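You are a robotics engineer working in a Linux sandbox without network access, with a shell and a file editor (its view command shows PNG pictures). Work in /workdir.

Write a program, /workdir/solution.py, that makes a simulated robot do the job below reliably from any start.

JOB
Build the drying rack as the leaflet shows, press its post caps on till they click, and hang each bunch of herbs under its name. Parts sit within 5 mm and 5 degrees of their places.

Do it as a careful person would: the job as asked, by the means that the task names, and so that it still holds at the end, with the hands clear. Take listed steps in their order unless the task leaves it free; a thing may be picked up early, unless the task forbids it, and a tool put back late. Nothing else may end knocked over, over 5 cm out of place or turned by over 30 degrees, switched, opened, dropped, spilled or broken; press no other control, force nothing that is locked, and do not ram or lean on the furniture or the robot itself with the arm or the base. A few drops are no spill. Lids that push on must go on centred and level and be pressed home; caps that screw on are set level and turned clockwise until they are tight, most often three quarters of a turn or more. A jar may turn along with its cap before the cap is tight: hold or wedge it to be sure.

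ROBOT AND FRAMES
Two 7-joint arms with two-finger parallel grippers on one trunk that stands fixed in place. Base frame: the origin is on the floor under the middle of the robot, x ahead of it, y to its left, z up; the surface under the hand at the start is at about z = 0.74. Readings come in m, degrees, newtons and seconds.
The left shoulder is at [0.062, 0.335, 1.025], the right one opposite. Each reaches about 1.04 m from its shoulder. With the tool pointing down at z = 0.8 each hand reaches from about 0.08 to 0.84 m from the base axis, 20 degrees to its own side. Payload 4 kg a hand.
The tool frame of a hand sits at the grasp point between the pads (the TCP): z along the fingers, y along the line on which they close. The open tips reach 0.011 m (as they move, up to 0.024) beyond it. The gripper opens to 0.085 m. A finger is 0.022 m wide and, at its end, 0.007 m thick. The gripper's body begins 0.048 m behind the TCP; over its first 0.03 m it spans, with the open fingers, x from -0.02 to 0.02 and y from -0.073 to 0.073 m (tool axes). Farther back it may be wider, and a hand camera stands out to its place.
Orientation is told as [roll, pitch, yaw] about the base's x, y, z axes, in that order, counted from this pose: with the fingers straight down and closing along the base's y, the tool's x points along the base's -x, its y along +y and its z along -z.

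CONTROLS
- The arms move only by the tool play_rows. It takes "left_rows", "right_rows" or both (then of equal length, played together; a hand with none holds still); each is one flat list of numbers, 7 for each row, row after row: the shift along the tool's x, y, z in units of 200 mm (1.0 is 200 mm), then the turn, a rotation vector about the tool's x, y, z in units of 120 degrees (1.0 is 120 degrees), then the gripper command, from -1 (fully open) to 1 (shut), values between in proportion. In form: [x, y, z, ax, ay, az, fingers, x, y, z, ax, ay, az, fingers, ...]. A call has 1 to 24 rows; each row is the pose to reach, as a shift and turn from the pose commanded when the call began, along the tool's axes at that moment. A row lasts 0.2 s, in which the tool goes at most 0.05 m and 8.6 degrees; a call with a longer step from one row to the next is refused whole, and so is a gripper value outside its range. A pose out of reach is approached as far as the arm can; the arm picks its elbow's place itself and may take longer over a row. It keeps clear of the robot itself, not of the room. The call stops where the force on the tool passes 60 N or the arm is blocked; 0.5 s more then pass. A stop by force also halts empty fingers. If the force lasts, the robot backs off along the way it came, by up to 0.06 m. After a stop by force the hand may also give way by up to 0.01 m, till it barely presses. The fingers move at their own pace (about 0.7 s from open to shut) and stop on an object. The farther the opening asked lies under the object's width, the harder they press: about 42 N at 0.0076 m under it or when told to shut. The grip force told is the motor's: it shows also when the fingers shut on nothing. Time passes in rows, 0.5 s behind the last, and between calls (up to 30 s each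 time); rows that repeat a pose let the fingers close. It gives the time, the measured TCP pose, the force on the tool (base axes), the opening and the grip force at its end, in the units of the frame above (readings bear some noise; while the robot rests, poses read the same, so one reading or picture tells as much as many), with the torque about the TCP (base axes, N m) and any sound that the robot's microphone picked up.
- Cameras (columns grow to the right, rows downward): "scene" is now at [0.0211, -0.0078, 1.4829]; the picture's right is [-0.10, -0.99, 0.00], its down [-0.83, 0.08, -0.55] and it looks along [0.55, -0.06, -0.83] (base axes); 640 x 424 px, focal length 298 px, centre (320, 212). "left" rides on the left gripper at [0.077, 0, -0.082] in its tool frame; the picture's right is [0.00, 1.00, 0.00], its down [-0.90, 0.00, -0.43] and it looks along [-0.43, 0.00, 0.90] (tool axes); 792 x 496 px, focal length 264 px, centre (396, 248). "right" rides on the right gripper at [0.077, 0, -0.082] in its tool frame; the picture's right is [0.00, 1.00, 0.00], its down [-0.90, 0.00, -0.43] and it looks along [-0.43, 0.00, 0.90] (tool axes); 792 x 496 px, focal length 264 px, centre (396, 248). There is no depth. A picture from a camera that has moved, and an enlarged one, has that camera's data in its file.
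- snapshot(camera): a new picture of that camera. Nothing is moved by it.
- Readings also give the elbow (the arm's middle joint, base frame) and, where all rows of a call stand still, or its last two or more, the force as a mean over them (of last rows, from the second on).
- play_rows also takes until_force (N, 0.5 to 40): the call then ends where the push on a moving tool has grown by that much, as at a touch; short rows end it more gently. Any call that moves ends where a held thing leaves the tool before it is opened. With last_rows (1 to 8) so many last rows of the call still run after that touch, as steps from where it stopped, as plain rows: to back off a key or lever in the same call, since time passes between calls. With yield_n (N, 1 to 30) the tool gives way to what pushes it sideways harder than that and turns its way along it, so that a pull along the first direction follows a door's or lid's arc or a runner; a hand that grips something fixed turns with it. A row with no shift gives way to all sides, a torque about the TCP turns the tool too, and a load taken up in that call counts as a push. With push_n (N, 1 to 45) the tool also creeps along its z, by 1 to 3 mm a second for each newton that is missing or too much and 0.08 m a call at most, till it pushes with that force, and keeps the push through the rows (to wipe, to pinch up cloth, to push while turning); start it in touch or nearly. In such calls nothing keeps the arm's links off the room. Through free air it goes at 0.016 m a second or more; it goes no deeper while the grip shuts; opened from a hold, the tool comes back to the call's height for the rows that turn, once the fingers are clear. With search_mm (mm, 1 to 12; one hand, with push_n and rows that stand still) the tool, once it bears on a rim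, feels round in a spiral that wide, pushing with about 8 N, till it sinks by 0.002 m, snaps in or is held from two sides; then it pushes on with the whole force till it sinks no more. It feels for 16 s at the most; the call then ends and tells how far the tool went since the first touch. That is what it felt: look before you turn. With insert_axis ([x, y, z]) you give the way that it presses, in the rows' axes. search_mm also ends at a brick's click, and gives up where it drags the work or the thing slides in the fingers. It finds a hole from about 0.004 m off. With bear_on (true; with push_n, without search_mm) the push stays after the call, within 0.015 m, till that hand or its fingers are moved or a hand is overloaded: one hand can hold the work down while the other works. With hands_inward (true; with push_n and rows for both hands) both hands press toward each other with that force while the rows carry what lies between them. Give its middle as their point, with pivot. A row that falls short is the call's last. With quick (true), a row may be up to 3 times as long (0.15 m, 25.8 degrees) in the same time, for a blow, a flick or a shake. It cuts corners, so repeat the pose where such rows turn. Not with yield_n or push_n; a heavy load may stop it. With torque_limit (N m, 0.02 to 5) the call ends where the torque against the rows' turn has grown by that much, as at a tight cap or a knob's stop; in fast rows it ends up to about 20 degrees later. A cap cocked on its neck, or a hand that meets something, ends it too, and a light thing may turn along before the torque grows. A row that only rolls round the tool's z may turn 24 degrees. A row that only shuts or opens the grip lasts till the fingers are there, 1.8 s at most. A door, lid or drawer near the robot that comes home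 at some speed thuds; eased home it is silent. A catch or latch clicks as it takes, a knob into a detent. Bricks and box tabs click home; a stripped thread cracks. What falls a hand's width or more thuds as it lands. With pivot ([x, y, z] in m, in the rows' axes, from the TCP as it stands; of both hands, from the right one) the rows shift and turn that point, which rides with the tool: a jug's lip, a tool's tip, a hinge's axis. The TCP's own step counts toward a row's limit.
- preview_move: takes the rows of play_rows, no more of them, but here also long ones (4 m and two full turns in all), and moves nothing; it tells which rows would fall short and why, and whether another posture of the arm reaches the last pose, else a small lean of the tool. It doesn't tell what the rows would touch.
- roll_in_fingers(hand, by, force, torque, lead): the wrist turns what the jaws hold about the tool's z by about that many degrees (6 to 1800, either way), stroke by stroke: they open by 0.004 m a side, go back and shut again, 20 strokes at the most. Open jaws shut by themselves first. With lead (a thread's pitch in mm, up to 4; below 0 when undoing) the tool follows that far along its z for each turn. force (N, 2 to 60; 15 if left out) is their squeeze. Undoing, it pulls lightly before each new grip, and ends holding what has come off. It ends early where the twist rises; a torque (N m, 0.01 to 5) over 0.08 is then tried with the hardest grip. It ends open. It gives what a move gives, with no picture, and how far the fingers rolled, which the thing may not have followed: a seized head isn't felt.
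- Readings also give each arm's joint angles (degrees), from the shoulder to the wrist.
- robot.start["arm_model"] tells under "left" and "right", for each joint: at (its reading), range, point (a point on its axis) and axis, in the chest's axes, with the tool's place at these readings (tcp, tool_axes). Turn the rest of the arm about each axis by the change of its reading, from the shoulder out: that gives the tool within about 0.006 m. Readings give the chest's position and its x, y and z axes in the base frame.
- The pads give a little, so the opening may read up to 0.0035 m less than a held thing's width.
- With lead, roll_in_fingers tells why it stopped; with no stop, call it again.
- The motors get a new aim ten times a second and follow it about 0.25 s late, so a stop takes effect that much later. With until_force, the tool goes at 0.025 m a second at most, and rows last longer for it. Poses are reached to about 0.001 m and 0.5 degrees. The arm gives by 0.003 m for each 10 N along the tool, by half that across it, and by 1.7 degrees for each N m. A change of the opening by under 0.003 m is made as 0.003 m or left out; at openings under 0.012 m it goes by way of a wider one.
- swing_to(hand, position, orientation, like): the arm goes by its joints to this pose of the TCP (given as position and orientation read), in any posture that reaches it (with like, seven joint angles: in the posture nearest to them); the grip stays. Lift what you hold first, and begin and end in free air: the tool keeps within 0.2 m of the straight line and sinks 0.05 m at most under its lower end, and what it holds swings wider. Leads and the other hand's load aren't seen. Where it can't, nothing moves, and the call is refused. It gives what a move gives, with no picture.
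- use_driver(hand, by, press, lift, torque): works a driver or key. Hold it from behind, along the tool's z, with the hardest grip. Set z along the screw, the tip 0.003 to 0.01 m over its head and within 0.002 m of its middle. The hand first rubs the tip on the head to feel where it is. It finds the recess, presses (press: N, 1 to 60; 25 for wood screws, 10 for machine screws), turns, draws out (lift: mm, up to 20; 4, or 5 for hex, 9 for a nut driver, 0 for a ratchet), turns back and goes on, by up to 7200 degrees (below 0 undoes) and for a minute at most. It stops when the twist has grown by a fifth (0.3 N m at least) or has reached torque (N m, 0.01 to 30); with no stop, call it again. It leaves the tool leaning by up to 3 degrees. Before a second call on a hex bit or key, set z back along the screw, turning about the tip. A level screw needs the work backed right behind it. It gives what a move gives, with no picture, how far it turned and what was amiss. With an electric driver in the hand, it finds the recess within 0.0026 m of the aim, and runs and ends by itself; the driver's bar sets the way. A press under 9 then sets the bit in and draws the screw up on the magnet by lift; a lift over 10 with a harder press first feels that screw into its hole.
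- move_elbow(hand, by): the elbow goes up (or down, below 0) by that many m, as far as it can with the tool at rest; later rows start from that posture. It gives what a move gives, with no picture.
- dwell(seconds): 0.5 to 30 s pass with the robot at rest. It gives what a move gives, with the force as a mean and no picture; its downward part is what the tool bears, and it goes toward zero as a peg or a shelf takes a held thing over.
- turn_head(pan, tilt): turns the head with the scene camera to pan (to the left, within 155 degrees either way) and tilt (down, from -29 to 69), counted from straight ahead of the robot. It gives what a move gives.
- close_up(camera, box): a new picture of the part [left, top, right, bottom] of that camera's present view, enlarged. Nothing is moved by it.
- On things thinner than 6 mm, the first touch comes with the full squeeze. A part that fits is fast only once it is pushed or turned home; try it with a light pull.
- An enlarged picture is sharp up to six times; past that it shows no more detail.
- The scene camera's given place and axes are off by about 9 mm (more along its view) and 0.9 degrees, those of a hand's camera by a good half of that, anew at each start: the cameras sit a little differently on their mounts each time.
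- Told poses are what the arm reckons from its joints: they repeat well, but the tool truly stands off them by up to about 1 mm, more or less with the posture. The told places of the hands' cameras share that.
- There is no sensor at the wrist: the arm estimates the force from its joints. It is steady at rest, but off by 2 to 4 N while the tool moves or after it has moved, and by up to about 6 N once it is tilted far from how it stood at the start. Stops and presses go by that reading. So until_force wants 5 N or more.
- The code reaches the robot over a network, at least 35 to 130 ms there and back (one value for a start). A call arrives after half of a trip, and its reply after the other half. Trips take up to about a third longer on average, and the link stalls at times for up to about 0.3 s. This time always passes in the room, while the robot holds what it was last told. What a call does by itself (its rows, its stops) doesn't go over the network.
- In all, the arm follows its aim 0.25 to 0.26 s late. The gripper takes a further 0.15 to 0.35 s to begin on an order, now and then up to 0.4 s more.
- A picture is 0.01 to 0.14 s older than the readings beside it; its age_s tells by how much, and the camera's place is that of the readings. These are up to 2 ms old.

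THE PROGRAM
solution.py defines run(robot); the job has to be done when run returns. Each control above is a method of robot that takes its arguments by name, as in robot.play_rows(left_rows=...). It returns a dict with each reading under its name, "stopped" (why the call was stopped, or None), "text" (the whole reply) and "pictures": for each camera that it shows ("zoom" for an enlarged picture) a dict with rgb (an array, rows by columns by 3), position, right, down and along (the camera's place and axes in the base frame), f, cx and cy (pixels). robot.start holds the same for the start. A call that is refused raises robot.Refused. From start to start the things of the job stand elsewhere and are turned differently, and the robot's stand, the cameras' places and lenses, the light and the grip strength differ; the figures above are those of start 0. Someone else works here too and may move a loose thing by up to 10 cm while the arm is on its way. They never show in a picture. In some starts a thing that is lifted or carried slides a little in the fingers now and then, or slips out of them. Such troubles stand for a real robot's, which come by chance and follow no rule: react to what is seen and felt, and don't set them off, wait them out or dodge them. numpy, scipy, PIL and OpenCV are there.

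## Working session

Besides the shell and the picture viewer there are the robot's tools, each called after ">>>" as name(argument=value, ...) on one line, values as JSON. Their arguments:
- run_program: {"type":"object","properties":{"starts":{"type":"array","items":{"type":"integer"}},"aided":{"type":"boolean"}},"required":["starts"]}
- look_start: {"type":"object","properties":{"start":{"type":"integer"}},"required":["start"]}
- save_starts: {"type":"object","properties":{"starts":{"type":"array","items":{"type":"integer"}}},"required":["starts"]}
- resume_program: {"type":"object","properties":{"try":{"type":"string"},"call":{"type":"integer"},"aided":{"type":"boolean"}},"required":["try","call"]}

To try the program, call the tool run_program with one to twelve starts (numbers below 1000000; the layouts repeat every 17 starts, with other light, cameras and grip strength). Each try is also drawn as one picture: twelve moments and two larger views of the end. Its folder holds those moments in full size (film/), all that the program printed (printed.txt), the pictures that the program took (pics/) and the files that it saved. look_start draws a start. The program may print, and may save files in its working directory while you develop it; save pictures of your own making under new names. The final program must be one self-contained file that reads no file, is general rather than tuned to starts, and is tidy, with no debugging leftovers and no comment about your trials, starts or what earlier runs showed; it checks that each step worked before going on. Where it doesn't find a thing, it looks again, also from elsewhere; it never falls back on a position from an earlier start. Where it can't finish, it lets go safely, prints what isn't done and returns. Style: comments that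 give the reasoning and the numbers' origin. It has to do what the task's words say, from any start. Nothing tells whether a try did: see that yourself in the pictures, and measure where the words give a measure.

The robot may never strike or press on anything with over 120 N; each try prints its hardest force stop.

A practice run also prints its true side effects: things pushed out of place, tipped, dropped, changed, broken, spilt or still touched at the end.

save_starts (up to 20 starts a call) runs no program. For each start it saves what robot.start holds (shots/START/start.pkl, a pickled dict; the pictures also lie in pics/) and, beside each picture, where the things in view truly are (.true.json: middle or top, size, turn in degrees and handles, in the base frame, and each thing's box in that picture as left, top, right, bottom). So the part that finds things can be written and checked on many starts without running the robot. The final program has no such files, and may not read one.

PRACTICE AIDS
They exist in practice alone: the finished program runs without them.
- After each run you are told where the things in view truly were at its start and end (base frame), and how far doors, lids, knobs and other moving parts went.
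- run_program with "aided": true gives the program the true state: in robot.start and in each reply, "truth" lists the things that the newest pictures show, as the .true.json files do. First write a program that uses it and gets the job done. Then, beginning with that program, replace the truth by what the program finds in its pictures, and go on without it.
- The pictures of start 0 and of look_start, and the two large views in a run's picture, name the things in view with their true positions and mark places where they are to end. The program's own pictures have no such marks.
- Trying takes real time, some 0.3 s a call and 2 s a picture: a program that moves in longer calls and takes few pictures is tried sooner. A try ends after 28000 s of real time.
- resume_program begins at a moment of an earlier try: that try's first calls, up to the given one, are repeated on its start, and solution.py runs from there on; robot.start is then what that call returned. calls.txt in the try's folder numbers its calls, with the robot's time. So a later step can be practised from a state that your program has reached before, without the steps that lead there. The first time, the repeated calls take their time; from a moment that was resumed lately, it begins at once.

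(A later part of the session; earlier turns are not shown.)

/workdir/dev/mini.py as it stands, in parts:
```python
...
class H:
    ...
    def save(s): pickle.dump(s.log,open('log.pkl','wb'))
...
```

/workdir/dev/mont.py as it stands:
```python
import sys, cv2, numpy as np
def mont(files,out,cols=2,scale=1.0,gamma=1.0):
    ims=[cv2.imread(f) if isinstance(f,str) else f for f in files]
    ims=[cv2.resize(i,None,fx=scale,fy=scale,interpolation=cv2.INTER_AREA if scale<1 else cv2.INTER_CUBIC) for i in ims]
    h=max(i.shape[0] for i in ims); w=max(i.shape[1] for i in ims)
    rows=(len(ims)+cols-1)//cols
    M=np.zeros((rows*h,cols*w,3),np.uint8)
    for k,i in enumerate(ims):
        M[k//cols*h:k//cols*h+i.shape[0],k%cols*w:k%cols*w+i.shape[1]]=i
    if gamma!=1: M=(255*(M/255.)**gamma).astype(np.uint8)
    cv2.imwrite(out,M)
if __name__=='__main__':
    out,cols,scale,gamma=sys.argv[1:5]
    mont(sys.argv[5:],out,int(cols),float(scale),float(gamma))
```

>>> run_program(starts=[204,205,206,207,208,209,210,211,212,213,214,215])

```text
start 204: the program ran to its end; ended at 1285 s after 662 calls; force stops 0; side effects: none; picture: runs/051_start204/film.png
truly, at the start (base frame, m): rack base middle [0.608, -0.067, 0.757], turned -91.0 degrees; rack post middle [0.352, -0.06, 0.75], turned 87.0 degrees; drying screen middle [0.541, 0.175, 0.748], turned 5.0 degrees; wooden key middle [0.467, -0.579, 0.746], turned 83.0 degrees; wooden key middle [0.609, -0.456, 0.746], turned -162.0 degrees; rack post middle [0.412, -0.048, 0.75], turned 91.0 degrees; drying screen middle [0.652, 0.336, 0.748], turned 2.0 degrees; wooden key middle [0.394, -0.484, 0.746], turned -128.0 degrees; wooden key middle [0.472, -0.478, 0.746], turned 12.0 degrees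; lavender bunch middle [0.569, -0.331, 0.752], turned -89.0 degrees; marigold bunch middle [0.441, -0.266, 0.752], turned -86.0 degrees; mint bunch middle [0.568, -0.383, 0.752], turned -92.0 degrees; rose bunch middle [0.385, -0.387, 0.752], turned -83.0 degrees; chamomile bunch middle [0.585, -0.272, 0.752], turned -96.0 degrees; cornflower bunch middle [0.416, -0.327, 0.752], turned -86.0 degrees; peg rail middle [0.485, -0.069, 0.749], turned -96.0 degrees
truly, at the end (base frame, m): rack base middle [0.609, -0.067, 0.757], turned -91.0 degrees; rack post middle [0.606, -0.201, 0.879], turned 89.0 degrees; drying screen middle [0.609, -0.067, 0.852], turned -92.0 degrees; wooden key middle [0.607, 0.069, 0.838], turned -92.0 degrees; wooden key middle [0.607, 0.069, 0.796], turned -92.0 degrees; rack post middle [0.612, 0.069, 0.879], turned 89.0 degrees; drying screen middle [0.61, -0.067, 0.81], turned -91.0 degrees; wooden key middle [0.602, -0.201, 0.838], turned -91.0 degrees; wooden key middle [0.602, -0.201, 0.796], turned -91.0 degrees; lavender bunch middle [0.583, 0.032, 0.94], turned -91.0 degrees; marigold bunch middle [0.582, -0.007, 0.94], turned -91.0 degrees; mint bunch middle [0.58, -0.046, 0.94], turned -91.0 degrees; rose bunch middle [0.579, -0.085, 0.94], turned -91.0 degrees; chamomile bunch middle [0.58, -0.124, 0.94], turned -92.0 degrees; cornflower bunch middle [0.579, -0.163, 0.94], turned -91.0 degrees; peg rail middle [0.59, -0.066, 0.994], turned -91.0 degrees
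The rack is built and the herbs are hung.

start 205: the program ran to its end; ended at 1241 s after 646 calls; force stops 0; side effects: none; picture: runs/051_start205/film.png
truly, at the start (base frame, m): rack base middle [0.574, -0.055, 0.757], turned -98.0 degrees; rack post middle [0.28, -0.065, 0.75], turned 92.0 degrees; drying screen middle [0.418, 0.188, 0.748], turned 0.0 degrees; wooden key middle [0.343, -0.523, 0.746], turned -57.0 degrees; wooden key middle [0.601, -0.583, 0.746], turned -46.0 degrees; rack post middle [0.339, -0.03, 0.75], turned 83.0 degrees; drying screen middle [0.453, 0.351, 0.748], turned -3.0 degrees; wooden key middle [0.527, -0.503, 0.746], turned 166.0 degrees; wooden key middle [0.647, -0.468, 0.746], turned -157.0 degrees; lavender bunch middle [0.532, -0.322, 0.752], turned -84.0 degrees; marigold bunch middle [0.354, -0.268, 0.752], turned -88.0 degrees; mint bunch middle [0.553, -0.396, 0.752], turned -87.0 degrees; rose bunch middle [0.374, -0.429, 0.752], turned -57.0 degrees; chamomile bunch middle [0.495, -0.258, 0.752], turned -93.0 degrees; cornflower bunch middle [0.34, -0.337, 0.752], turned -92.0 degrees; peg rail middle [0.424, -0.048, 0.749], turned -94.0 degrees
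truly, at the end (base frame, m): rack base middle [0.575, -0.055, 0.757], turned -98.0 degrees; rack post middle [0.555, -0.188, 0.879], turned 82.0 degrees; drying screen middle [0.576, -0.055, 0.81], turned -98.0 degrees; wooden key middle [0.551, -0.188, 0.838], turned -99.0 degrees; wooden key middle [0.59, 0.08, 0.838], turned -99.0 degrees; rack post middle [0.595, 0.079, 0.879], turned -98.0 degrees; drying screen middle [0.575, -0.054, 0.852], turned 82.0 degrees; wooden key middle [0.59, 0.08, 0.796], turned -99.0 degrees; wooden key middle [0.551, -0.188, 0.796], turned -98.0 degrees; lavender bunch middle [0.561, 0.046, 0.94], turned -98.0 degrees; marigold bunch middle [0.555, 0.007, 0.94], turned -98.0 degrees; mint bunch middle [0.549, -0.031, 0.94], turned -98.0 degrees; rose bunch middle [0.544, -0.07, 0.94], turned -98.0 degrees; chamomile bunch middle [0.538, -0.109, 0.94], turned -99.0 degrees; cornflower bunch middle [0.532, -0.147, 0.94], turned -99.0 degrees; peg rail middle [0.556, -0.052, 0.994], turned -98.0 degrees
The rack is built and the herbs are hung.

start 206: the program ran to its end; ended at 1361 s after 720 calls; force stops 0; side effects: none; picture: runs/051_start206/film.png
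truly, at the start (base frame, m): rack base middle [0.672, 0.048, 0.757], turned -90.0 degrees; rack post middle [0.382, 0.009, 0.75], turned 90.0 degrees; drying screen middle [0.532, 0.289, 0.748], turned 2.0 degrees; wooden key middle [0.752, -0.463, 0.746], turned 46.0 degrees; wooden key middle [0.623, -0.397, 0.746], turned -63.0 degrees; rack post middle [0.456, 0.082, 0.75], turned 90.0 degrees; drying screen middle [0.55, 0.408, 0.748], turned -1.0 degrees; wooden key middle [0.512, -0.456, 0.746], turned -27.0 degrees; wooden key middle [0.444, -0.369, 0.746], turned -5.0 degrees; lavender bunch middle [0.624, -0.222, 0.752], turned -86.0 degrees; marigold bunch middle [0.458, -0.167, 0.752], turned -87.0 degrees; mint bunch middle [0.67, -0.298, 0.752], turned -69.0 degrees; rose bunch middle [0.476, -0.297, 0.752], turned -95.0 degrees; chamomile bunch middle [0.625, -0.156, 0.752], turned -91.0 degrees; cornflower bunch middle [0.469, -0.224, 0.752], turned -88.0 degrees; peg rail middle [0.54, 0.031, 0.749], turned -96.0 degrees
truly, at the end (base frame, m): rack base middle [0.629, 0.038, 0.757], turned -89.0 degrees; rack post middle [0.63, -0.097, 0.879], turned 91.0 degrees; drying screen middle [0.63, 0.039, 0.81], turned 91.0 degrees; wooden key middle [0.626, -0.097, 0.838], turned -89.0 degrees; wooden key middle [0.622, 0.173, 0.838], turned -89.0 degrees; rack post middle [0.626, 0.173, 0.879], turned 91.0 degrees; drying screen middle [0.629, 0.038, 0.852], turned -89.0 degrees; wooden key middle [0.626, -0.097, 0.796], turned -89.0 degrees; wooden key middle [0.622, 0.173, 0.796], turned -89.0 degrees; lavender bunch middle [0.599, 0.135, 0.94], turned -89.0 degrees; marigold bunch middle [0.599, 0.096, 0.94], turned -89.0 degrees; mint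 bunch middle [0.6, 0.057, 0.94], turned -89.0 degrees; rose bunch middle [0.601, 0.018, 0.94], turned -89.0 degrees; chamomile bunch middle [0.601, -0.021, 0.94], turned -90.0 degrees; cornflower bunch middle [0.602, -0.059, 0.94], turned -89.0 degrees; peg rail middle [0.61, 0.038, 0.994], turned -89.0 degrees
The rack is built and the herbs are hung.

start 207: the program ran to its end; ended at 1275 s after 673 calls; force stops 0; side effects: none; picture: runs/051_start207/film.png
truly, at the start (base frame, m): rack base middle [0.664, -0.047, 0.757], turned -93.0 degrees; rack post middle [0.371, -0.065, 0.75], turned 90.0 degrees; drying screen middle [0.537, 0.189, 0.748], turned -3.0 degrees; wooden key middle [0.585, -0.451, 0.746], turned 104.0 degrees; wooden key middle [0.486, -0.57, 0.746], turned 142.0 degrees; rack post middle [0.421, -0.037, 0.75], turned 89.0 degrees; drying screen middle [0.629, 0.324, 0.748], turned 1.0 degrees; wooden key middle [0.636, -0.586, 0.746], turned -19.0 degrees; wooden key middle [0.387, -0.496, 0.746], turned 96.0 degrees; lavender bunch middle [0.628, -0.331, 0.752], turned -88.0 degrees; marigold bunch middle [0.444, -0.268, 0.752], turned -85.0 degrees; mint bunch middle [0.641, -0.397, 0.752], turned -88.0 degrees; rose bunch middle [0.492, -0.395, 0.752], turned -85.0 degrees; chamomile bunch middle [0.689, -0.244, 0.752], turned -91.0 degrees; cornflower bunch middle [0.473, -0.336, 0.752], turned -89.0 degrees; peg rail middle [0.517, -0.076, 0.749], turned -91.0 degrees
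truly, at the end (base frame, m): rack base middle [0.622, -0.048, 0.757], turned -88.0 degrees; rack post middle [0.626, -0.183, 0.879], turned 92.0 degrees; drying screen middle [0.623, -0.047, 0.852], turned -88.0 degrees; wooden key middle [0.621, -0.183, 0.838], turned -89.0 degrees; wooden key middle [0.613, 0.088, 0.796], turned -88.0 degrees; rack post middle [0.618, 0.087, 0.879], turned 92.0 degrees; drying screen middle [0.623, -0.047, 0.81], turned -88.0 degrees; wooden key middle [0.613, 0.087, 0.838], turned -88.0 degrees; wooden key middle [0.621, -0.183, 0.796], turned -88.0 degrees; lavender bunch middle [0.59, 0.048, 0.94], turned -88.0 degrees; marigold bunch middle [0.592, 0.009, 0.94], turned -88.0 degrees; mint bunch middle [0.593, -0.029, 0.94], turned -88.0 degrees; rose bunch middle [0.594, -0.068, 0.94], turned -88.0 degrees; chamomile bunch middle [0.595, -0.107, 0.94], turned -89.0 degrees; cornflower bunch middle [0.597, -0.146, 0.94], turned -88.0 degrees; peg rail middle [0.603, -0.049, 0.994], turned -88.0 degrees
The rack is built and the herbs are hung.

start 208: the program ran to its end; ended at 1440 s after 700 calls; force stops 0; side effects: none; picture: runs/051_start208/film.png
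truly, at the start (base frame, m): rack base middle [0.625, -0.115, 0.757], turned -88.0 degrees; rack post middle [0.349, -0.135, 0.75], turned 87.0 degrees; drying screen middle [0.621, 0.145, 0.748], turned 3.0 degrees; wooden key middle [0.427, -0.54, 0.746], turned 179.0 degrees; wooden key middle [0.522, -0.498, 0.746], turned -87.0 degrees; rack post middle [0.4, -0.12, 0.75], turned 89.0 degrees; drying screen middle [0.514, 0.28, 0.748], turned -6.0 degrees; wooden key middle [0.49, -0.632, 0.746], turned -123.0 degrees; wooden key middle [0.599, -0.613, 0.746], turned -173.0 degrees; lavender bunch middle [0.6, -0.371, 0.752], turned -97.0 degrees; marigold bunch middle [0.438, -0.303, 0.752], turned -90.0 degrees; mint bunch middle [0.583, -0.439, 0.752], turned -86.0 degrees; rose bunch middle [0.416, -0.441, 0.752], turned -83.0 degrees; chamomile bunch middle [0.587, -0.314, 0.752], turned -88.0 degrees; cornflower bunch middle [0.41, -0.376, 0.752], turned -95.0 degrees; peg rail middle [0.476, -0.083, 0.749], turned -88.0 degrees
truly, at the end (base frame, m): rack base middle [0.6, -0.088, 0.757], turned -88.0 degrees; rack post middle [0.604, -0.223, 0.879], turned 92.0 degrees; drying screen middle [0.6, -0.088, 0.852], turned 92.0 degrees; wooden key middle [0.591, 0.047, 0.796], turned -88.0 degrees; wooden key middle [0.599, -0.223, 0.838], turned -88.0 degrees; rack post middle [0.595, 0.047, 0.879], turned 92.0 degrees; drying screen middle [0.598, -0.087, 0.81], turned -88.0 degrees; wooden key middle [0.591, 0.047, 0.838], turned -88.0 degrees; wooden key middle [0.599, -0.223, 0.796], turned -88.0 degrees; lavender bunch middle [0.568, 0.009, 0.94], turned -88.0 degrees; marigold bunch middle [0.569, -0.03, 0.94], turned -88.0 degrees; mint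 bunch middle [0.571, -0.069, 0.94], turned -88.0 degrees; rose bunch middle [0.571, -0.108, 0.94], turned -88.0 degrees; chamomile bunch middle [0.573, -0.147, 0.94], turned -88.0 degrees; cornflower bunch middle [0.574, -0.186, 0.94], turned -89.0 degrees; peg rail middle [0.581, -0.088, 0.994], turned -88.0 degrees
The rack is built and the herbs are hung.

start 209: the program ran to its end; ended at 1413 s after 707 calls; force stops 0; side effects: none; picture: runs/051_start209/film.png
truly, at the start (base frame, m): rack base middle [0.794, 0.055, 0.757], turned -81.0 degrees; rack post middle [0.497, 0.096, 0.75], turned 90.0 degrees; drying screen middle [0.683, 0.297, 0.748], turned 1.0 degrees; wooden key middle [0.644, -0.309, 0.746], turned -155.0 degrees; wooden key middle [0.587, -0.453, 0.746], turned -8.0 degrees; rack post middle [0.548, 0.023, 0.75], turned 95.0 degrees; drying screen middle [0.663, 0.413, 0.748], turned 0.0 degrees; wooden key middle [0.837, -0.387, 0.746], turned -78.0 degrees; wooden key middle [0.741, -0.394, 0.746], turned -86.0 degrees; lavender bunch middle [0.772, -0.228, 0.752], turned -84.0 degrees; marigold bunch middle [0.555, -0.171, 0.752], turned -87.0 degrees; mint bunch middle [0.76, -0.282, 0.752], turned -90.0 degrees; rose bunch middle [0.542, -0.322, 0.752], turned -119.0 degrees; chamomile bunch middle [0.724, -0.166, 0.752], turned -94.0 degrees; cornflower bunch middle [0.595, -0.229, 0.752], turned -84.0 degrees; peg rail middle [0.641, 0.032, 0.749], turned -90.0 degrees
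truly, at the end (base frame, m): rack base middle [0.631, 0.025, 0.757], turned -86.0 degrees; rack post middle [0.62, 0.159, 0.879], turned 94.0 degrees; drying screen middle [0.631, 0.024, 0.81], turned -86.0 degrees; wooden key middle [0.616, 0.159, 0.796], turned -86.0 degrees; wooden key middle [0.616, 0.159, 0.838], turned -86.0 degrees; rack post middle [0.64, -0.11, 0.879], turned 94.0 degrees; drying screen middle [0.631, 0.025, 0.852], turned -86.0 degrees; wooden key middle [0.636, -0.11, 0.838], turned -85.0 degrees; wooden key middle [0.636, -0.11, 0.796], turned -85.0 degrees; lavender bunch middle [0.594, 0.12, 0.94], turned -86.0 degrees; marigold bunch middle [0.598, 0.081, 0.94], turned -86.0 degrees; mint bunch middle [0.601, 0.042, 0.94], turned -86.0 degrees; rose bunch middle [0.604, 0.003, 0.94], turned -86.0 degrees; chamomile bunch middle [0.606, -0.036, 0.94], turned -86.0 degrees; cornflower bunch middle [0.609, -0.075, 0.94], turned -85.0 degrees; peg rail middle [0.612, 0.023, 0.994], turned -86.0 degrees
The rack is built and the herbs are hung.

start 210: the program ran to its end; ended at 1387 s after 727 calls; force stops 0; side effects: none; picture: runs/051_start210/film.png
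truly, at the start (base frame, m): rack base middle [0.616, -0.056, 0.757], turned -102.0 degrees; rack post middle [0.324, -0.044, 0.75], turned 89.0 degrees; drying screen middle [0.553, 0.183, 0.748], turned -1.0 degrees; wooden key middle [0.36, -0.526, 0.746], turned -131.0 degrees; wooden key middle [0.458, -0.489, 0.746], turned -179.0 degrees; rack post middle [0.406, -0.038, 0.75], turned 82.0 degrees; drying screen middle [0.706, 0.331, 0.748], turned -8.0 degrees; wooden key middle [0.497, -0.585, 0.746], turned -139.0 degrees; wooden key middle [0.565, -0.538, 0.746], turned -8.0 degrees; lavender bunch middle [0.63, -0.332, 0.752], turned -89.0 degrees; marigold bunch middle [0.447, -0.25, 0.752], turned -90.0 degrees; mint bunch middle [0.564, -0.423, 0.752], turned -118.0 degrees; rose bunch middle [0.391, -0.4, 0.752], turned -75.0 degrees; chamomile bunch middle [0.639, -0.275, 0.752], turned -92.0 degrees; cornflower bunch middle [0.4, -0.303, 0.752], turned -86.0 degrees; peg rail middle [0.481, -0.05, 0.749], turned -90.0 degrees
truly, at the end (base frame, m): rack base middle [0.626, -0.048, 0.757], turned -96.0 degrees; rack post middle [0.612, -0.182, 0.879], turned 84.0 degrees; drying screen middle [0.626, -0.048, 0.852], turned -96.0 degrees; wooden key middle [0.607, -0.182, 0.838], turned -96.0 degrees; wooden key middle [0.636, 0.087, 0.796], turned -97.0 degrees; rack post middle [0.641, 0.086, 0.879], turned -96.0 degrees; drying screen middle [0.627, -0.048, 0.81], turned -96.0 degrees; wooden key middle [0.607, -0.182, 0.796], turned -96.0 degrees; wooden key middle [0.636, 0.087, 0.838], turned -96.0 degrees; lavender bunch middle [0.608, 0.052, 0.94], turned -96.0 degrees; marigold bunch middle [0.604, 0.013, 0.94], turned 84.0 degrees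; mint bunch middle [0.6, -0.026, 0.94], turned -96.0 degrees; rose bunch middle [0.596, -0.065, 0.94], turned -96.0 degrees; chamomile bunch middle [0.591, -0.103, 0.94], turned -95.0 degrees; cornflower bunch middle [0.587, -0.142, 0.94], turned -96.0 degrees; peg rail middle [0.608, -0.046, 0.994], turned -96.0 degrees
The rack is built and the herbs are hung.

start 211: the program ran to its end; ended at 1484 s after 737 calls; force stops 0; side effects: none; picture: runs/051_start211/film.png
truly, at the start (base frame, m): rack base middle [0.712, -0.009, 0.757], turned -93.0 degrees; rack post middle [0.448, -0.012, 0.75], turned 92.0 degrees; drying screen middle [0.676, 0.234, 0.748], turned -177.0 degrees; wooden key middle [0.531, -0.484, 0.746], turned -10.0 degrees; wooden key middle [0.724, -0.531, 0.746], turned 138.0 degrees; rack post middle [0.493, -0.018, 0.75], turned 90.0 degrees; drying screen middle [0.62, 0.381, 0.748], turned 5.0 degrees; wooden key middle [0.464, -0.464, 0.746], turned 127.0 degrees; wooden key middle [0.639, -0.445, 0.746], turned -131.0 degrees; lavender bunch middle [0.682, -0.267, 0.752], turned -91.0 degrees; marigold bunch middle [0.525, -0.212, 0.752], turned -91.0 degrees; mint bunch middle [0.666, -0.355, 0.752], turned -98.0 degrees; rose bunch middle [0.506, -0.35, 0.752], turned -92.0 degrees; chamomile bunch middle [0.684, -0.215, 0.752], turned -87.0 degrees; cornflower bunch middle [0.541, -0.295, 0.752], turned -92.0 degrees; peg rail middle [0.576, -0.014, 0.749], turned -91.0 degrees
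truly, at the end (base frame, m): rack base middle [0.652, -0.002, 0.757], turned -94.0 degrees; rack post middle [0.642, -0.137, 0.879], turned -94.0 degrees; drying screen middle [0.652, -0.002, 0.852], turned -95.0 degrees; wooden key middle [0.657, 0.133, 0.838], turned -94.0 degrees; wooden key middle [0.637, -0.136, 0.838], turned -95.0 degrees; rack post middle [0.662, 0.133, 0.879], turned 86.0 degrees; drying screen middle [0.652, -0.002, 0.81], turned -94.0 degrees; wooden key middle [0.637, -0.137, 0.796], turned -94.0 degrees; wooden key middle [0.657, 0.133, 0.796], turned -95.0 degrees; lavender bunch middle [0.631, 0.098, 0.94], turned -94.0 degrees; marigold bunch middle [0.628, 0.059, 0.94], turned -94.0 degrees; mint bunch middle [0.625, 0.02, 0.94], turned -94.0 degrees; rose bunch middle [0.622, -0.019, 0.94], turned -94.0 degrees; chamomile bunch middle [0.62, -0.058, 0.94], turned -94.0 degrees; cornflower bunch middle [0.616, -0.096, 0.94], turned -94.0 degrees; peg rail middle [0.633, 0.0, 0.994], turned -94.0 degrees
The rack is built and the herbs are hung.

start 212: the program ran to its end; ended at 1254 s after 656 calls; force stops 0; side effects: none; picture: runs/051_start212/film.png
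truly, at the start (base frame, m): rack base middle [0.577, 0.044, 0.757], turned -96.0 degrees; rack post middle [0.295, 0.066, 0.75], turned 99.0 degrees; drying screen middle [0.524, 0.283, 0.748], turned -1.0 degrees; wooden key middle [0.329, -0.485, 0.746], turned -154.0 degrees; wooden key middle [0.272, -0.163, 0.746], turned 53.0 degrees; rack post middle [0.353, 0.05, 0.75], turned 90.0 degrees; drying screen middle [0.458, 0.449, 0.748], turned -2.0 degrees; wooden key middle [0.383, -0.415, 0.746], turned -101.0 degrees; wooden key middle [0.565, -0.378, 0.746], turned -110.0 degrees; lavender bunch middle [0.582, -0.219, 0.752], turned -85.0 degrees; marigold bunch middle [0.386, -0.161, 0.752], turned -90.0 degrees; mint bunch middle [0.565, -0.283, 0.752], turned -80.0 degrees; rose bunch middle [0.376, -0.287, 0.752], turned -79.0 degrees; chamomile bunch middle [0.549, -0.166, 0.752], turned -91.0 degrees; cornflower bunch middle [0.385, -0.219, 0.752], turned -90.0 degrees; peg rail middle [0.428, 0.034, 0.749], turned -93.0 degrees
truly, at the end (base frame, m): rack base middle [0.577, 0.044, 0.757], turned -96.0 degrees; rack post middle [0.563, -0.091, 0.879], turned 84.0 degrees; drying screen middle [0.578, 0.045, 0.852], turned 84.0 degrees; wooden key middle [0.585, 0.179, 0.838], turned -96.0 degrees; wooden key middle [0.559, -0.09, 0.796], turned -96.0 degrees; rack post middle [0.59, 0.178, 0.879], turned 84.0 degrees; drying screen middle [0.578, 0.043, 0.81], turned -96.0 degrees; wooden key middle [0.559, -0.09, 0.838], turned -95.0 degrees; wooden key middle [0.585, 0.179, 0.796], turned -96.0 degrees; lavender bunch middle [0.557, 0.144, 0.94], turned -95.0 degrees; marigold bunch middle [0.553, 0.105, 0.94], turned -95.0 degrees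; mint bunch middle [0.551, 0.066, 0.94], turned -96.0 degrees; rose bunch middle [0.546, 0.027, 0.94], turned -95.0 degrees; chamomile bunch middle [0.542, -0.012, 0.94], turned -96.0 degrees; cornflower bunch middle [0.539, -0.051, 0.94], turned -95.0 degrees; peg rail middle [0.558, 0.046, 0.994], turned -96.0 degrees
The rack is built and the herbs are hung.

start 213: the program ran to its end; ended at 1387 s after 686 calls; force stops 0; side effects: none; picture: runs/051_start213/film.png
truly, at the start (base frame, m): rack base middle [0.711, 0.079, 0.757], turned -3.0 degrees; rack post middle [0.341, 0.03, 0.75], turned 87.0 degrees; drying screen middle [0.47, 0.237, 0.748], turned -4.0 degrees; wooden key middle [0.517, -0.452, 0.746], turned 164.0 degrees; wooden key middle [0.365, -0.48, 0.746], turned 140.0 degrees; rack post middle [0.391, 0.006, 0.75], turned 88.0 degrees; drying screen middle [0.483, 0.356, 0.748], turned 0.0 degrees; wooden key middle [0.363, -0.411, 0.746], turned -98.0 degrees; wooden key middle [0.618, -0.415, 0.746], turned -70.0 degrees; lavender bunch middle [0.568, -0.263, 0.752], turned -90.0 degrees; marigold bunch middle [0.445, -0.193, 0.752], turned -89.0 degrees; mint bunch middle [0.571, -0.337, 0.752], turned -91.0 degrees; rose bunch middle [0.384, -0.341, 0.752], turned -98.0 degrees; chamomile bunch middle [0.601, -0.183, 0.752], turned -109.0 degrees; cornflower bunch middle [0.404, -0.261, 0.752], turned -100.0 degrees; peg rail middle [0.483, 0.013, 0.749], turned -91.0 degrees
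truly, at the end (base frame, m): rack base middle [0.644, 0.006, 0.757], turned -83.0 degrees; rack post middle [0.661, -0.127, 0.879], turned 97.0 degrees; drying screen middle [0.646, 0.006, 0.81], turned -83.0 degrees; wooden key middle [0.623, 0.14, 0.796], turned -83.0 degrees; wooden key middle [0.656, -0.128, 0.796], turned -83.0 degrees; rack post middle [0.628, 0.14, 0.879], turned 97.0 degrees; drying screen middle [0.645, 0.007, 0.852], turned -83.0 degrees; wooden key middle [0.656, -0.128, 0.838], turned -82.0 degrees; wooden key middle [0.623, 0.139, 0.838], turned -83.0 degrees; lavender bunch middle [0.604, 0.1, 0.94], turned -83.0 degrees; marigold bunch middle [0.608, 0.061, 0.94], turned -83.0 degrees; mint bunch middle [0.614, 0.022, 0.94], turned -83.0 degrees; rose bunch middle [0.619, -0.016, 0.94], turned -83.0 degrees; chamomile bunch middle [0.623, -0.055, 0.94], turned -83.0 degrees; cornflower bunch middle [0.627, -0.094, 0.94], turned -83.0 degrees; peg rail middle [0.625, 0.004, 0.994], turned -83.0 degrees
The rack is built and the herbs are hung.

start 214: the program ran to its end; ended at 1301 s after 665 calls; force stops 0; side effects: none; picture: runs/051_start214/film.png
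truly, at the start (base frame, m): rack base middle [0.705, -0.02, 0.757], turned 166.0 degrees; rack post middle [0.339, -0.08, 0.75], turned 94.0 degrees; drying screen middle [0.478, 0.17, 0.748], turned 5.0 degrees; wooden key middle [0.39, -0.575, 0.746], turned 140.0 degrees; wooden key middle [0.362, -0.451, 0.746], turned -45.0 degrees; rack post middle [0.391, -0.038, 0.75], turned 93.0 degrees; drying screen middle [0.525, 0.305, 0.748], turned -2.0 degrees; wooden key middle [0.599, -0.481, 0.746], turned -96.0 degrees; wooden key middle [0.492, -0.499, 0.746], turned 34.0 degrees; lavender bunch middle [0.603, -0.326, 0.752], turned -80.0 degrees; marigold bunch middle [0.415, -0.262, 0.752], turned -102.0 degrees; mint bunch middle [0.67, -0.413, 0.752], turned -76.0 degrees; rose bunch middle [0.488, -0.389, 0.752], turned -92.0 degrees; chamomile bunch middle [0.599, -0.248, 0.752], turned -88.0 degrees; cornflower bunch middle [0.416, -0.332, 0.752], turned -83.0 degrees; peg rail middle [0.582, -0.159, 0.749], turned 0.0 degrees
truly, at the end (base frame, m): rack base middle [0.627, -0.044, 0.757], turned -100.0 degrees; rack post middle [0.604, -0.177, 0.879], turned 80.0 degrees; drying screen middle [0.627, -0.044, 0.81], turned -100.0 degrees; wooden key middle [0.646, 0.09, 0.796], turned -100.0 degrees; wooden key middle [0.599, -0.177, 0.838], turned -99.0 degrees; rack post middle [0.651, 0.089, 0.879], turned 80.0 degrees; drying screen middle [0.627, -0.044, 0.852], turned -100.0 degrees; wooden key middle [0.599, -0.177, 0.796], turned -100.0 degrees; wooden key middle [0.646, 0.09, 0.838], turned -101.0 degrees; lavender bunch middle [0.616, 0.056, 0.94], turned -100.0 degrees; marigold bunch middle [0.609, 0.018, 0.94], turned -100.0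 degrees; mint bunch middle [0.602, -0.02, 0.94], turned -100.0 degrees; rose bunch middle [0.596, -0.059, 0.94], turned -100.0 degrees; chamomile bunch middle [0.589, -0.097, 0.94], turned -100.0 degrees; cornflower bunch middle [0.582, -0.136, 0.94], turned -100.0 degrees; peg rail middle [0.608, -0.041, 0.994], turned -100.0 degrees
The rack is built and the herbs are hung.

start 215: the program ran to its end; ended at 1392 s after 750 calls; force stops 0; side effects: none; picture: runs/051_start215/film.png
truly, at the start (base frame, m): rack base middle [0.734, -0.001, 0.757], turned -14.0 degrees; rack post middle [0.361, -0.019, 0.75], turned 92.0 degrees; drying screen middle [0.484, 0.183, 0.748], turned 2.0 degrees; wooden key middle [0.355, -0.547, 0.746], turned 40.0 degrees; wooden key middle [0.561, -0.563, 0.746], turned -30.0 degrees; rack post middle [0.403, -0.05, 0.75], turned 90.0 degrees; drying screen middle [0.504, 0.307, 0.748], turned -1.0 degrees; wooden key middle [0.634, -0.52, 0.746], turned -176.0 degrees; wooden key middle [0.456, -0.519, 0.746], turned 134.0 degrees; lavender bunch middle [0.637, -0.328, 0.752], turned -90.0 degrees; marigold bunch middle [0.425, -0.25, 0.752], turned -91.0 degrees; mint bunch middle [0.644, -0.419, 0.752], turned -85.0 degrees; rose bunch middle [0.439, -0.371, 0.752], turned -89.0 degrees; chamomile bunch middle [0.657, -0.199, 0.752], turned -122.0 degrees; cornflower bunch middle [0.422, -0.314, 0.752], turned -88.0 degrees; peg rail middle [0.492, -0.041, 0.749], turned 80.0 degrees
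truly, at the end (base frame, m): rack base middle [0.619, 0.039, 0.757], turned -84.0 degrees; rack post middle [0.605, 0.173, 0.879], turned 96.0 degrees; drying screen middle [0.619, 0.038, 0.81], turned 96.0 degrees; wooden key middle [0.6, 0.173, 0.838], turned -84.0 degrees; wooden key middle [0.629, -0.096, 0.838], turned -84.0 degrees; rack post middle [0.633, -0.095, 0.879], turned 96.0 degrees; drying screen middle [0.618, 0.038, 0.852], turned 96.0 degrees; wooden key middle [0.6, 0.173, 0.796], turned -84.0 degrees; wooden key middle [0.629, -0.096, 0.796], turned -84.0 degrees; lavender bunch middle [0.58, 0.134, 0.94], turned -84.0 degrees; marigold bunch middle [0.584, 0.095, 0.94], turned -84.0 degrees; mint bunch middle [0.588, 0.056, 0.94], turned -84.0 degrees; rose bunch middle [0.592, 0.017, 0.94], turned -84.0 degrees; chamomile bunch middle [0.595, -0.022, 0.94], turned -84.0 degrees; cornflower bunch middle [0.6, -0.06, 0.94], turned -85.0 degrees; peg rail middle [0.6, 0.038, 0.994], turned -84.0 degrees
The rack is built and the herbs are hung.
```

```bash
cd /workdir; ls runs/051_start204 runs/051_start204/film; for s in $(seq 204 215); do echo -n "$s: "; grep -ci click runs/051_start$s/calls.txt | tr '\n' ' '; grep -ci thud runs/051_start$s/calls.txt; done; head -5 runs/051_start204/calls.txt
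```

```text
runs/051_start204:
calls.txt
film
film.png
pics
printed.txt
solution.py

runs/051_start204/film:
00_0s.png
01_63s.png
02_102s.png
03_150s.png
04_220s.png
05_307s.png
06_426s.png
07_590s.png
08_818s.png
09_962s.png
10_1133s.png
11_1285s.png
204: 0 0
205: 0 0
206: 0 0
207: 0 0
208: 0 0
209: 0 0
210: 0 0
211: 0 0
212: 0 0
213: 0 0
214: 0 0
215: 0 0
1 1.2 s turn_head
2 1.3 s snapshot
3 5.5 s swing_to
4 9.1 s swing_to
5 12.1 s swing_to
```

View /workdir/runs/051_start210/film.png

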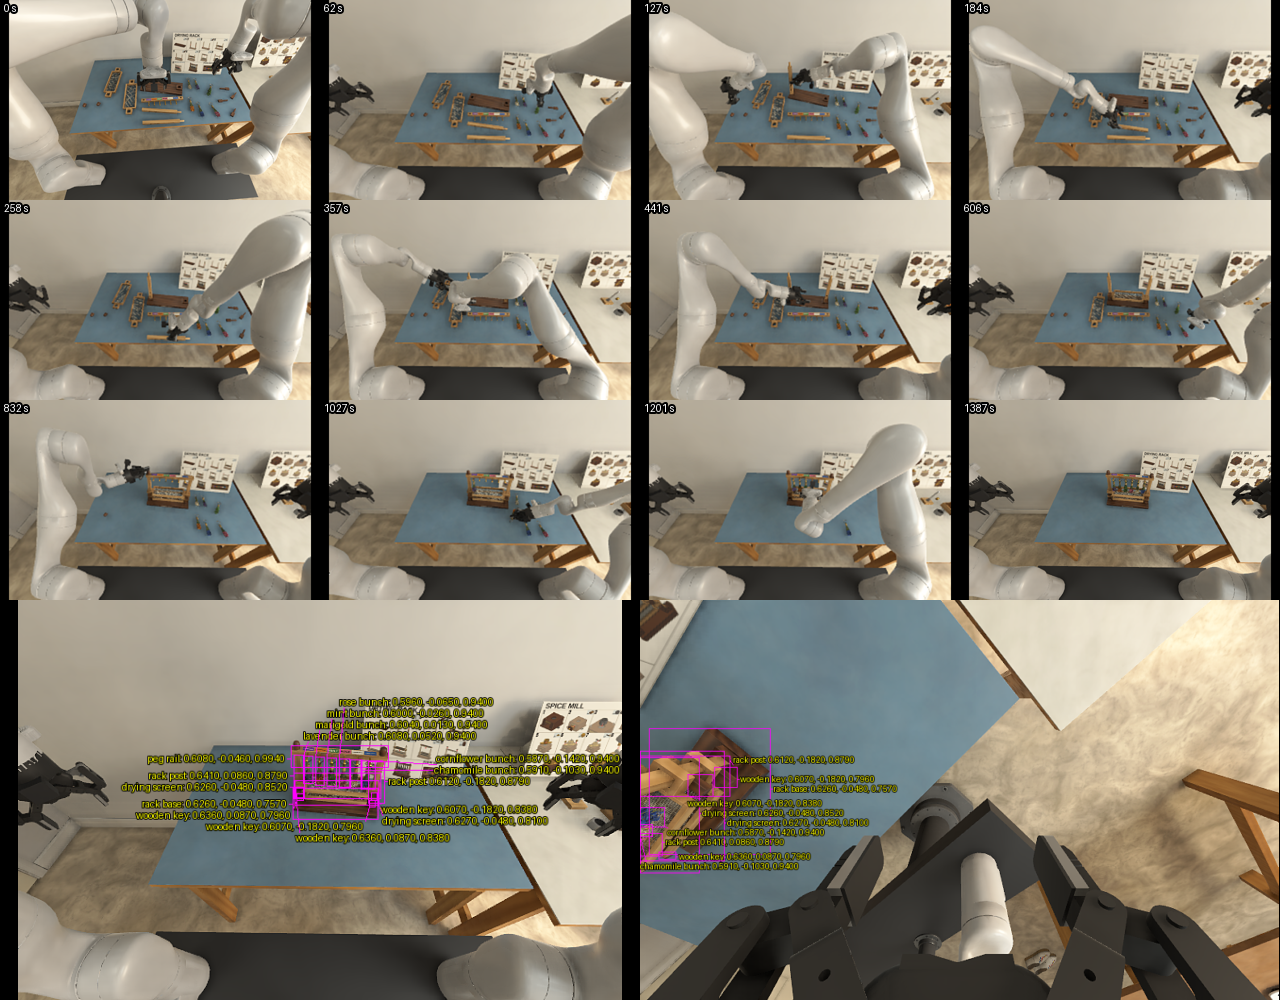

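```bash
cd /workdir; ls runs/051_start204/pics | tail -14; tail -22 runs/051_start204/calls.txt; cat dev/picc.py; grep -n "click" solution.py
```

```text
699_zoom.json
699_zoom.png
700_zoom.json
700_zoom.png
704_zoom.json
704_zoom.png
705_zoom.json
705_zoom.png
711_zoom.json
711_zoom.png
713_zoom.json
713_zoom.png
715_zoom.json
715_zoom.png
641 1245.7 s play_rows
642 1245.7 s close_up
643 1245.8 s close_up
644 1249.6 s play_rows
645 1249.7 s close_up
646 1249.7 s close_up
647 1253.0 s play_rows
648 1254.0 s play_rows
649 1256.2 s play_rows
650 1256.2 s close_up
651 1256.3 s close_up
652 1261.1 s play_rows
653 1264.9 s play_rows
654 1268.4 s play_rows
655 1269.8 s play_rows
656 1269.9 s close_up
657 1273.4 s play_rows
658 1273.5 s close_up
659 1276.5 s play_rows
660 1276.5 s close_up
661 1280.9 s play_rows
662 1285.0 s play_rows
"""picc.py out scale cols run call,call : montage for tries without a log"""
import sys,glob,os,json
d='/workdir/runs/'+sys.argv[4]
calls=[l.split() for l in open(d+'/calls.txt')]
pc=[int(c[0]) for c in calls if c[3] in('snapshot','close_up')]
files=sorted(glob.glob(d+'/pics/*.png'),key=lambda f:(int(f.split('/')[-1].split('_')[0]),f))
print(len(pc),len(files))
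files=files[len(files)-len(pc):]
P=dict(zip(pc,files))
ks=[int(k) for k in sys.argv[5].split(',')] if ',' in sys.argv[5] else [k for k in pc if int(sys.argv[5].split('-')[0])<=k<=int(sys.argv[5].split('-')[1])]
for k in ks: 
    j=json.load(open(P[k][:-3]+'json')); print(k,P[k].split('/')[-1],j['position'],j['along'])
os.system(f'python3 /workdir/dev/mont.py {sys.argv[1]} {sys.argv[3]} {sys.argv[2]} 0.8 '+' '.join(P[k] for k in ks))
4:the second screen, the rail, both caps (pressed till they click), and each bunch on the peg under
1107:    def clicked(self):
1108:        return "snap" in self.sound or "click" in self.sound
1287:        """Presses along way, aiming 3 mm (3 to 9 N) further each time, till something clicks or the
1288:        push has reached most, and goes back. Tells whether it clicked."""
1292:            if self.body.clicked or (unloaded - self.read("wrist_force")) @ way > most:
1295:        return self.body.clicked
1573:        self.clicked = False  # for a cap: whether it has been heard to snap on
2201:        """The seats that are open, or whose cap has yet to click."""
2202:        done = [p.seat for p in self.built() if p.clicked or p.kind is not CAP]
2655:        cap.clicked = hand.press(-Z, 35)
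2657:        if not cap.clicked:
2661:            raise Trouble(f"{cap.seat.name} has not clicked")
```

```bash
cd /workdir; cat > /tmp/endm.py <<'E'
import glob
from PIL import Image, ImageDraw
def files(s):
    return sorted(glob.glob(f'runs/051_start{s}/pics/*.png'),key=lambda f:(int(f.split('/')[-1].split('_')[0]),f))
W,H=520,330
for name,ss in (('a',range(204,208)),('b',range(208,212)),('c',range(212,216))):
    M=Image.new('RGB',(W*3,H*4))
    for r,s in enumerate(ss):
        for c,f in enumerate(files(s)[-3:]):
            im=Image.open(f).convert('RGB'); im.thumbnail((W,H)); ImageDraw.Draw(im).text((4,4),f'{s} {f.split("/")[-1]}',fill='yellow')
            M.paste(im,(c*W,r*H))
    M.save(f'pics/end051_{name}.png')
E
python3 /tmp/endm.py; sed -n 2725,2783p solution.py
```

```text
        self.fetch(seat)

    def inspect(self):
        """Looks the finished rack over from the front. A part that this view leaves in doubt gets
        a closer look, and if it isn't there, its seat is open again."""
        target, back = apply(self.rack.T, (0, 0, 0.16)), self.rack.T[:3, 1]
        camera = self.visit(target, [back - steep * Z for steep in (0.4, 0.7, 0.2)], 0.35)
        corners = apply(self.rack.T, list(itertools.product((-0.17, 0.17), (-0.06, 0.06), (0, 0.3))))
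        views = [camera.look(corners)] if camera else []
        T = self.rack.find(views[0]) if views else None
        if T is None:
            self.find_rack()
        else:
            self.rack.stands_at(T)
        for part in self.rack.built():
            if not self.rack.holds(part, part.seat, views) and not self.sits(part, part.seat):
                self.bench.lose(part)
                raise Trouble(f"{part.seat.name} has left its place")

    def work(self):
        """Fills the seats one by one. After a mishap the next step starts from what is then seen."""
        steps, mishap = Counter(), "the parts can't be taken the right way round"
        while True:
            undone = tuple(self.rack.undone())
            steps[undone[:1]] += 1
            if steps[undone[:1]] > 16:  # a seat takes two or three steps if all goes well
                raise Trouble(mishap)
            try:
                if not undone:
                    return self.inspect()
                self.advance()
            except Trouble as trouble:
                mishap = str(trouble)
                self.rack.astray |= isinstance(trouble, Astray)

    def stand_down(self):
        """Lays down whatever the hands hold, and takes them clear of the rack."""
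        for hand in self.hands:
            with suppress(Trouble):
                if hand.load:
                    self.lay_aside(hand.load)
            with suppress(Trouble):
                if hand.load:  # no free place is in reach, so it goes down where it is
                    hand.feel((self.bench.level - hand.tool[2, 3]) * Z, 6, 4 * MM)
                    hand.let_go()
        for hand in self.hands + self.hands[:1]:  # the first may have to wait for the second
            with suppress(Trouble):
                self.park(hand)


def run(robot):
    builder = Builder(robot)
    try:
        builder.work()
        print("The rack is built and the herbs are hung.")
    except Trouble as trouble:
        undone = ", ".join(seat.name for seat in builder.rack.undone()) or "the last check"
        print(f"Gave up: {trouble}. Not done: {undone}.")
    builder.stand_down()
```

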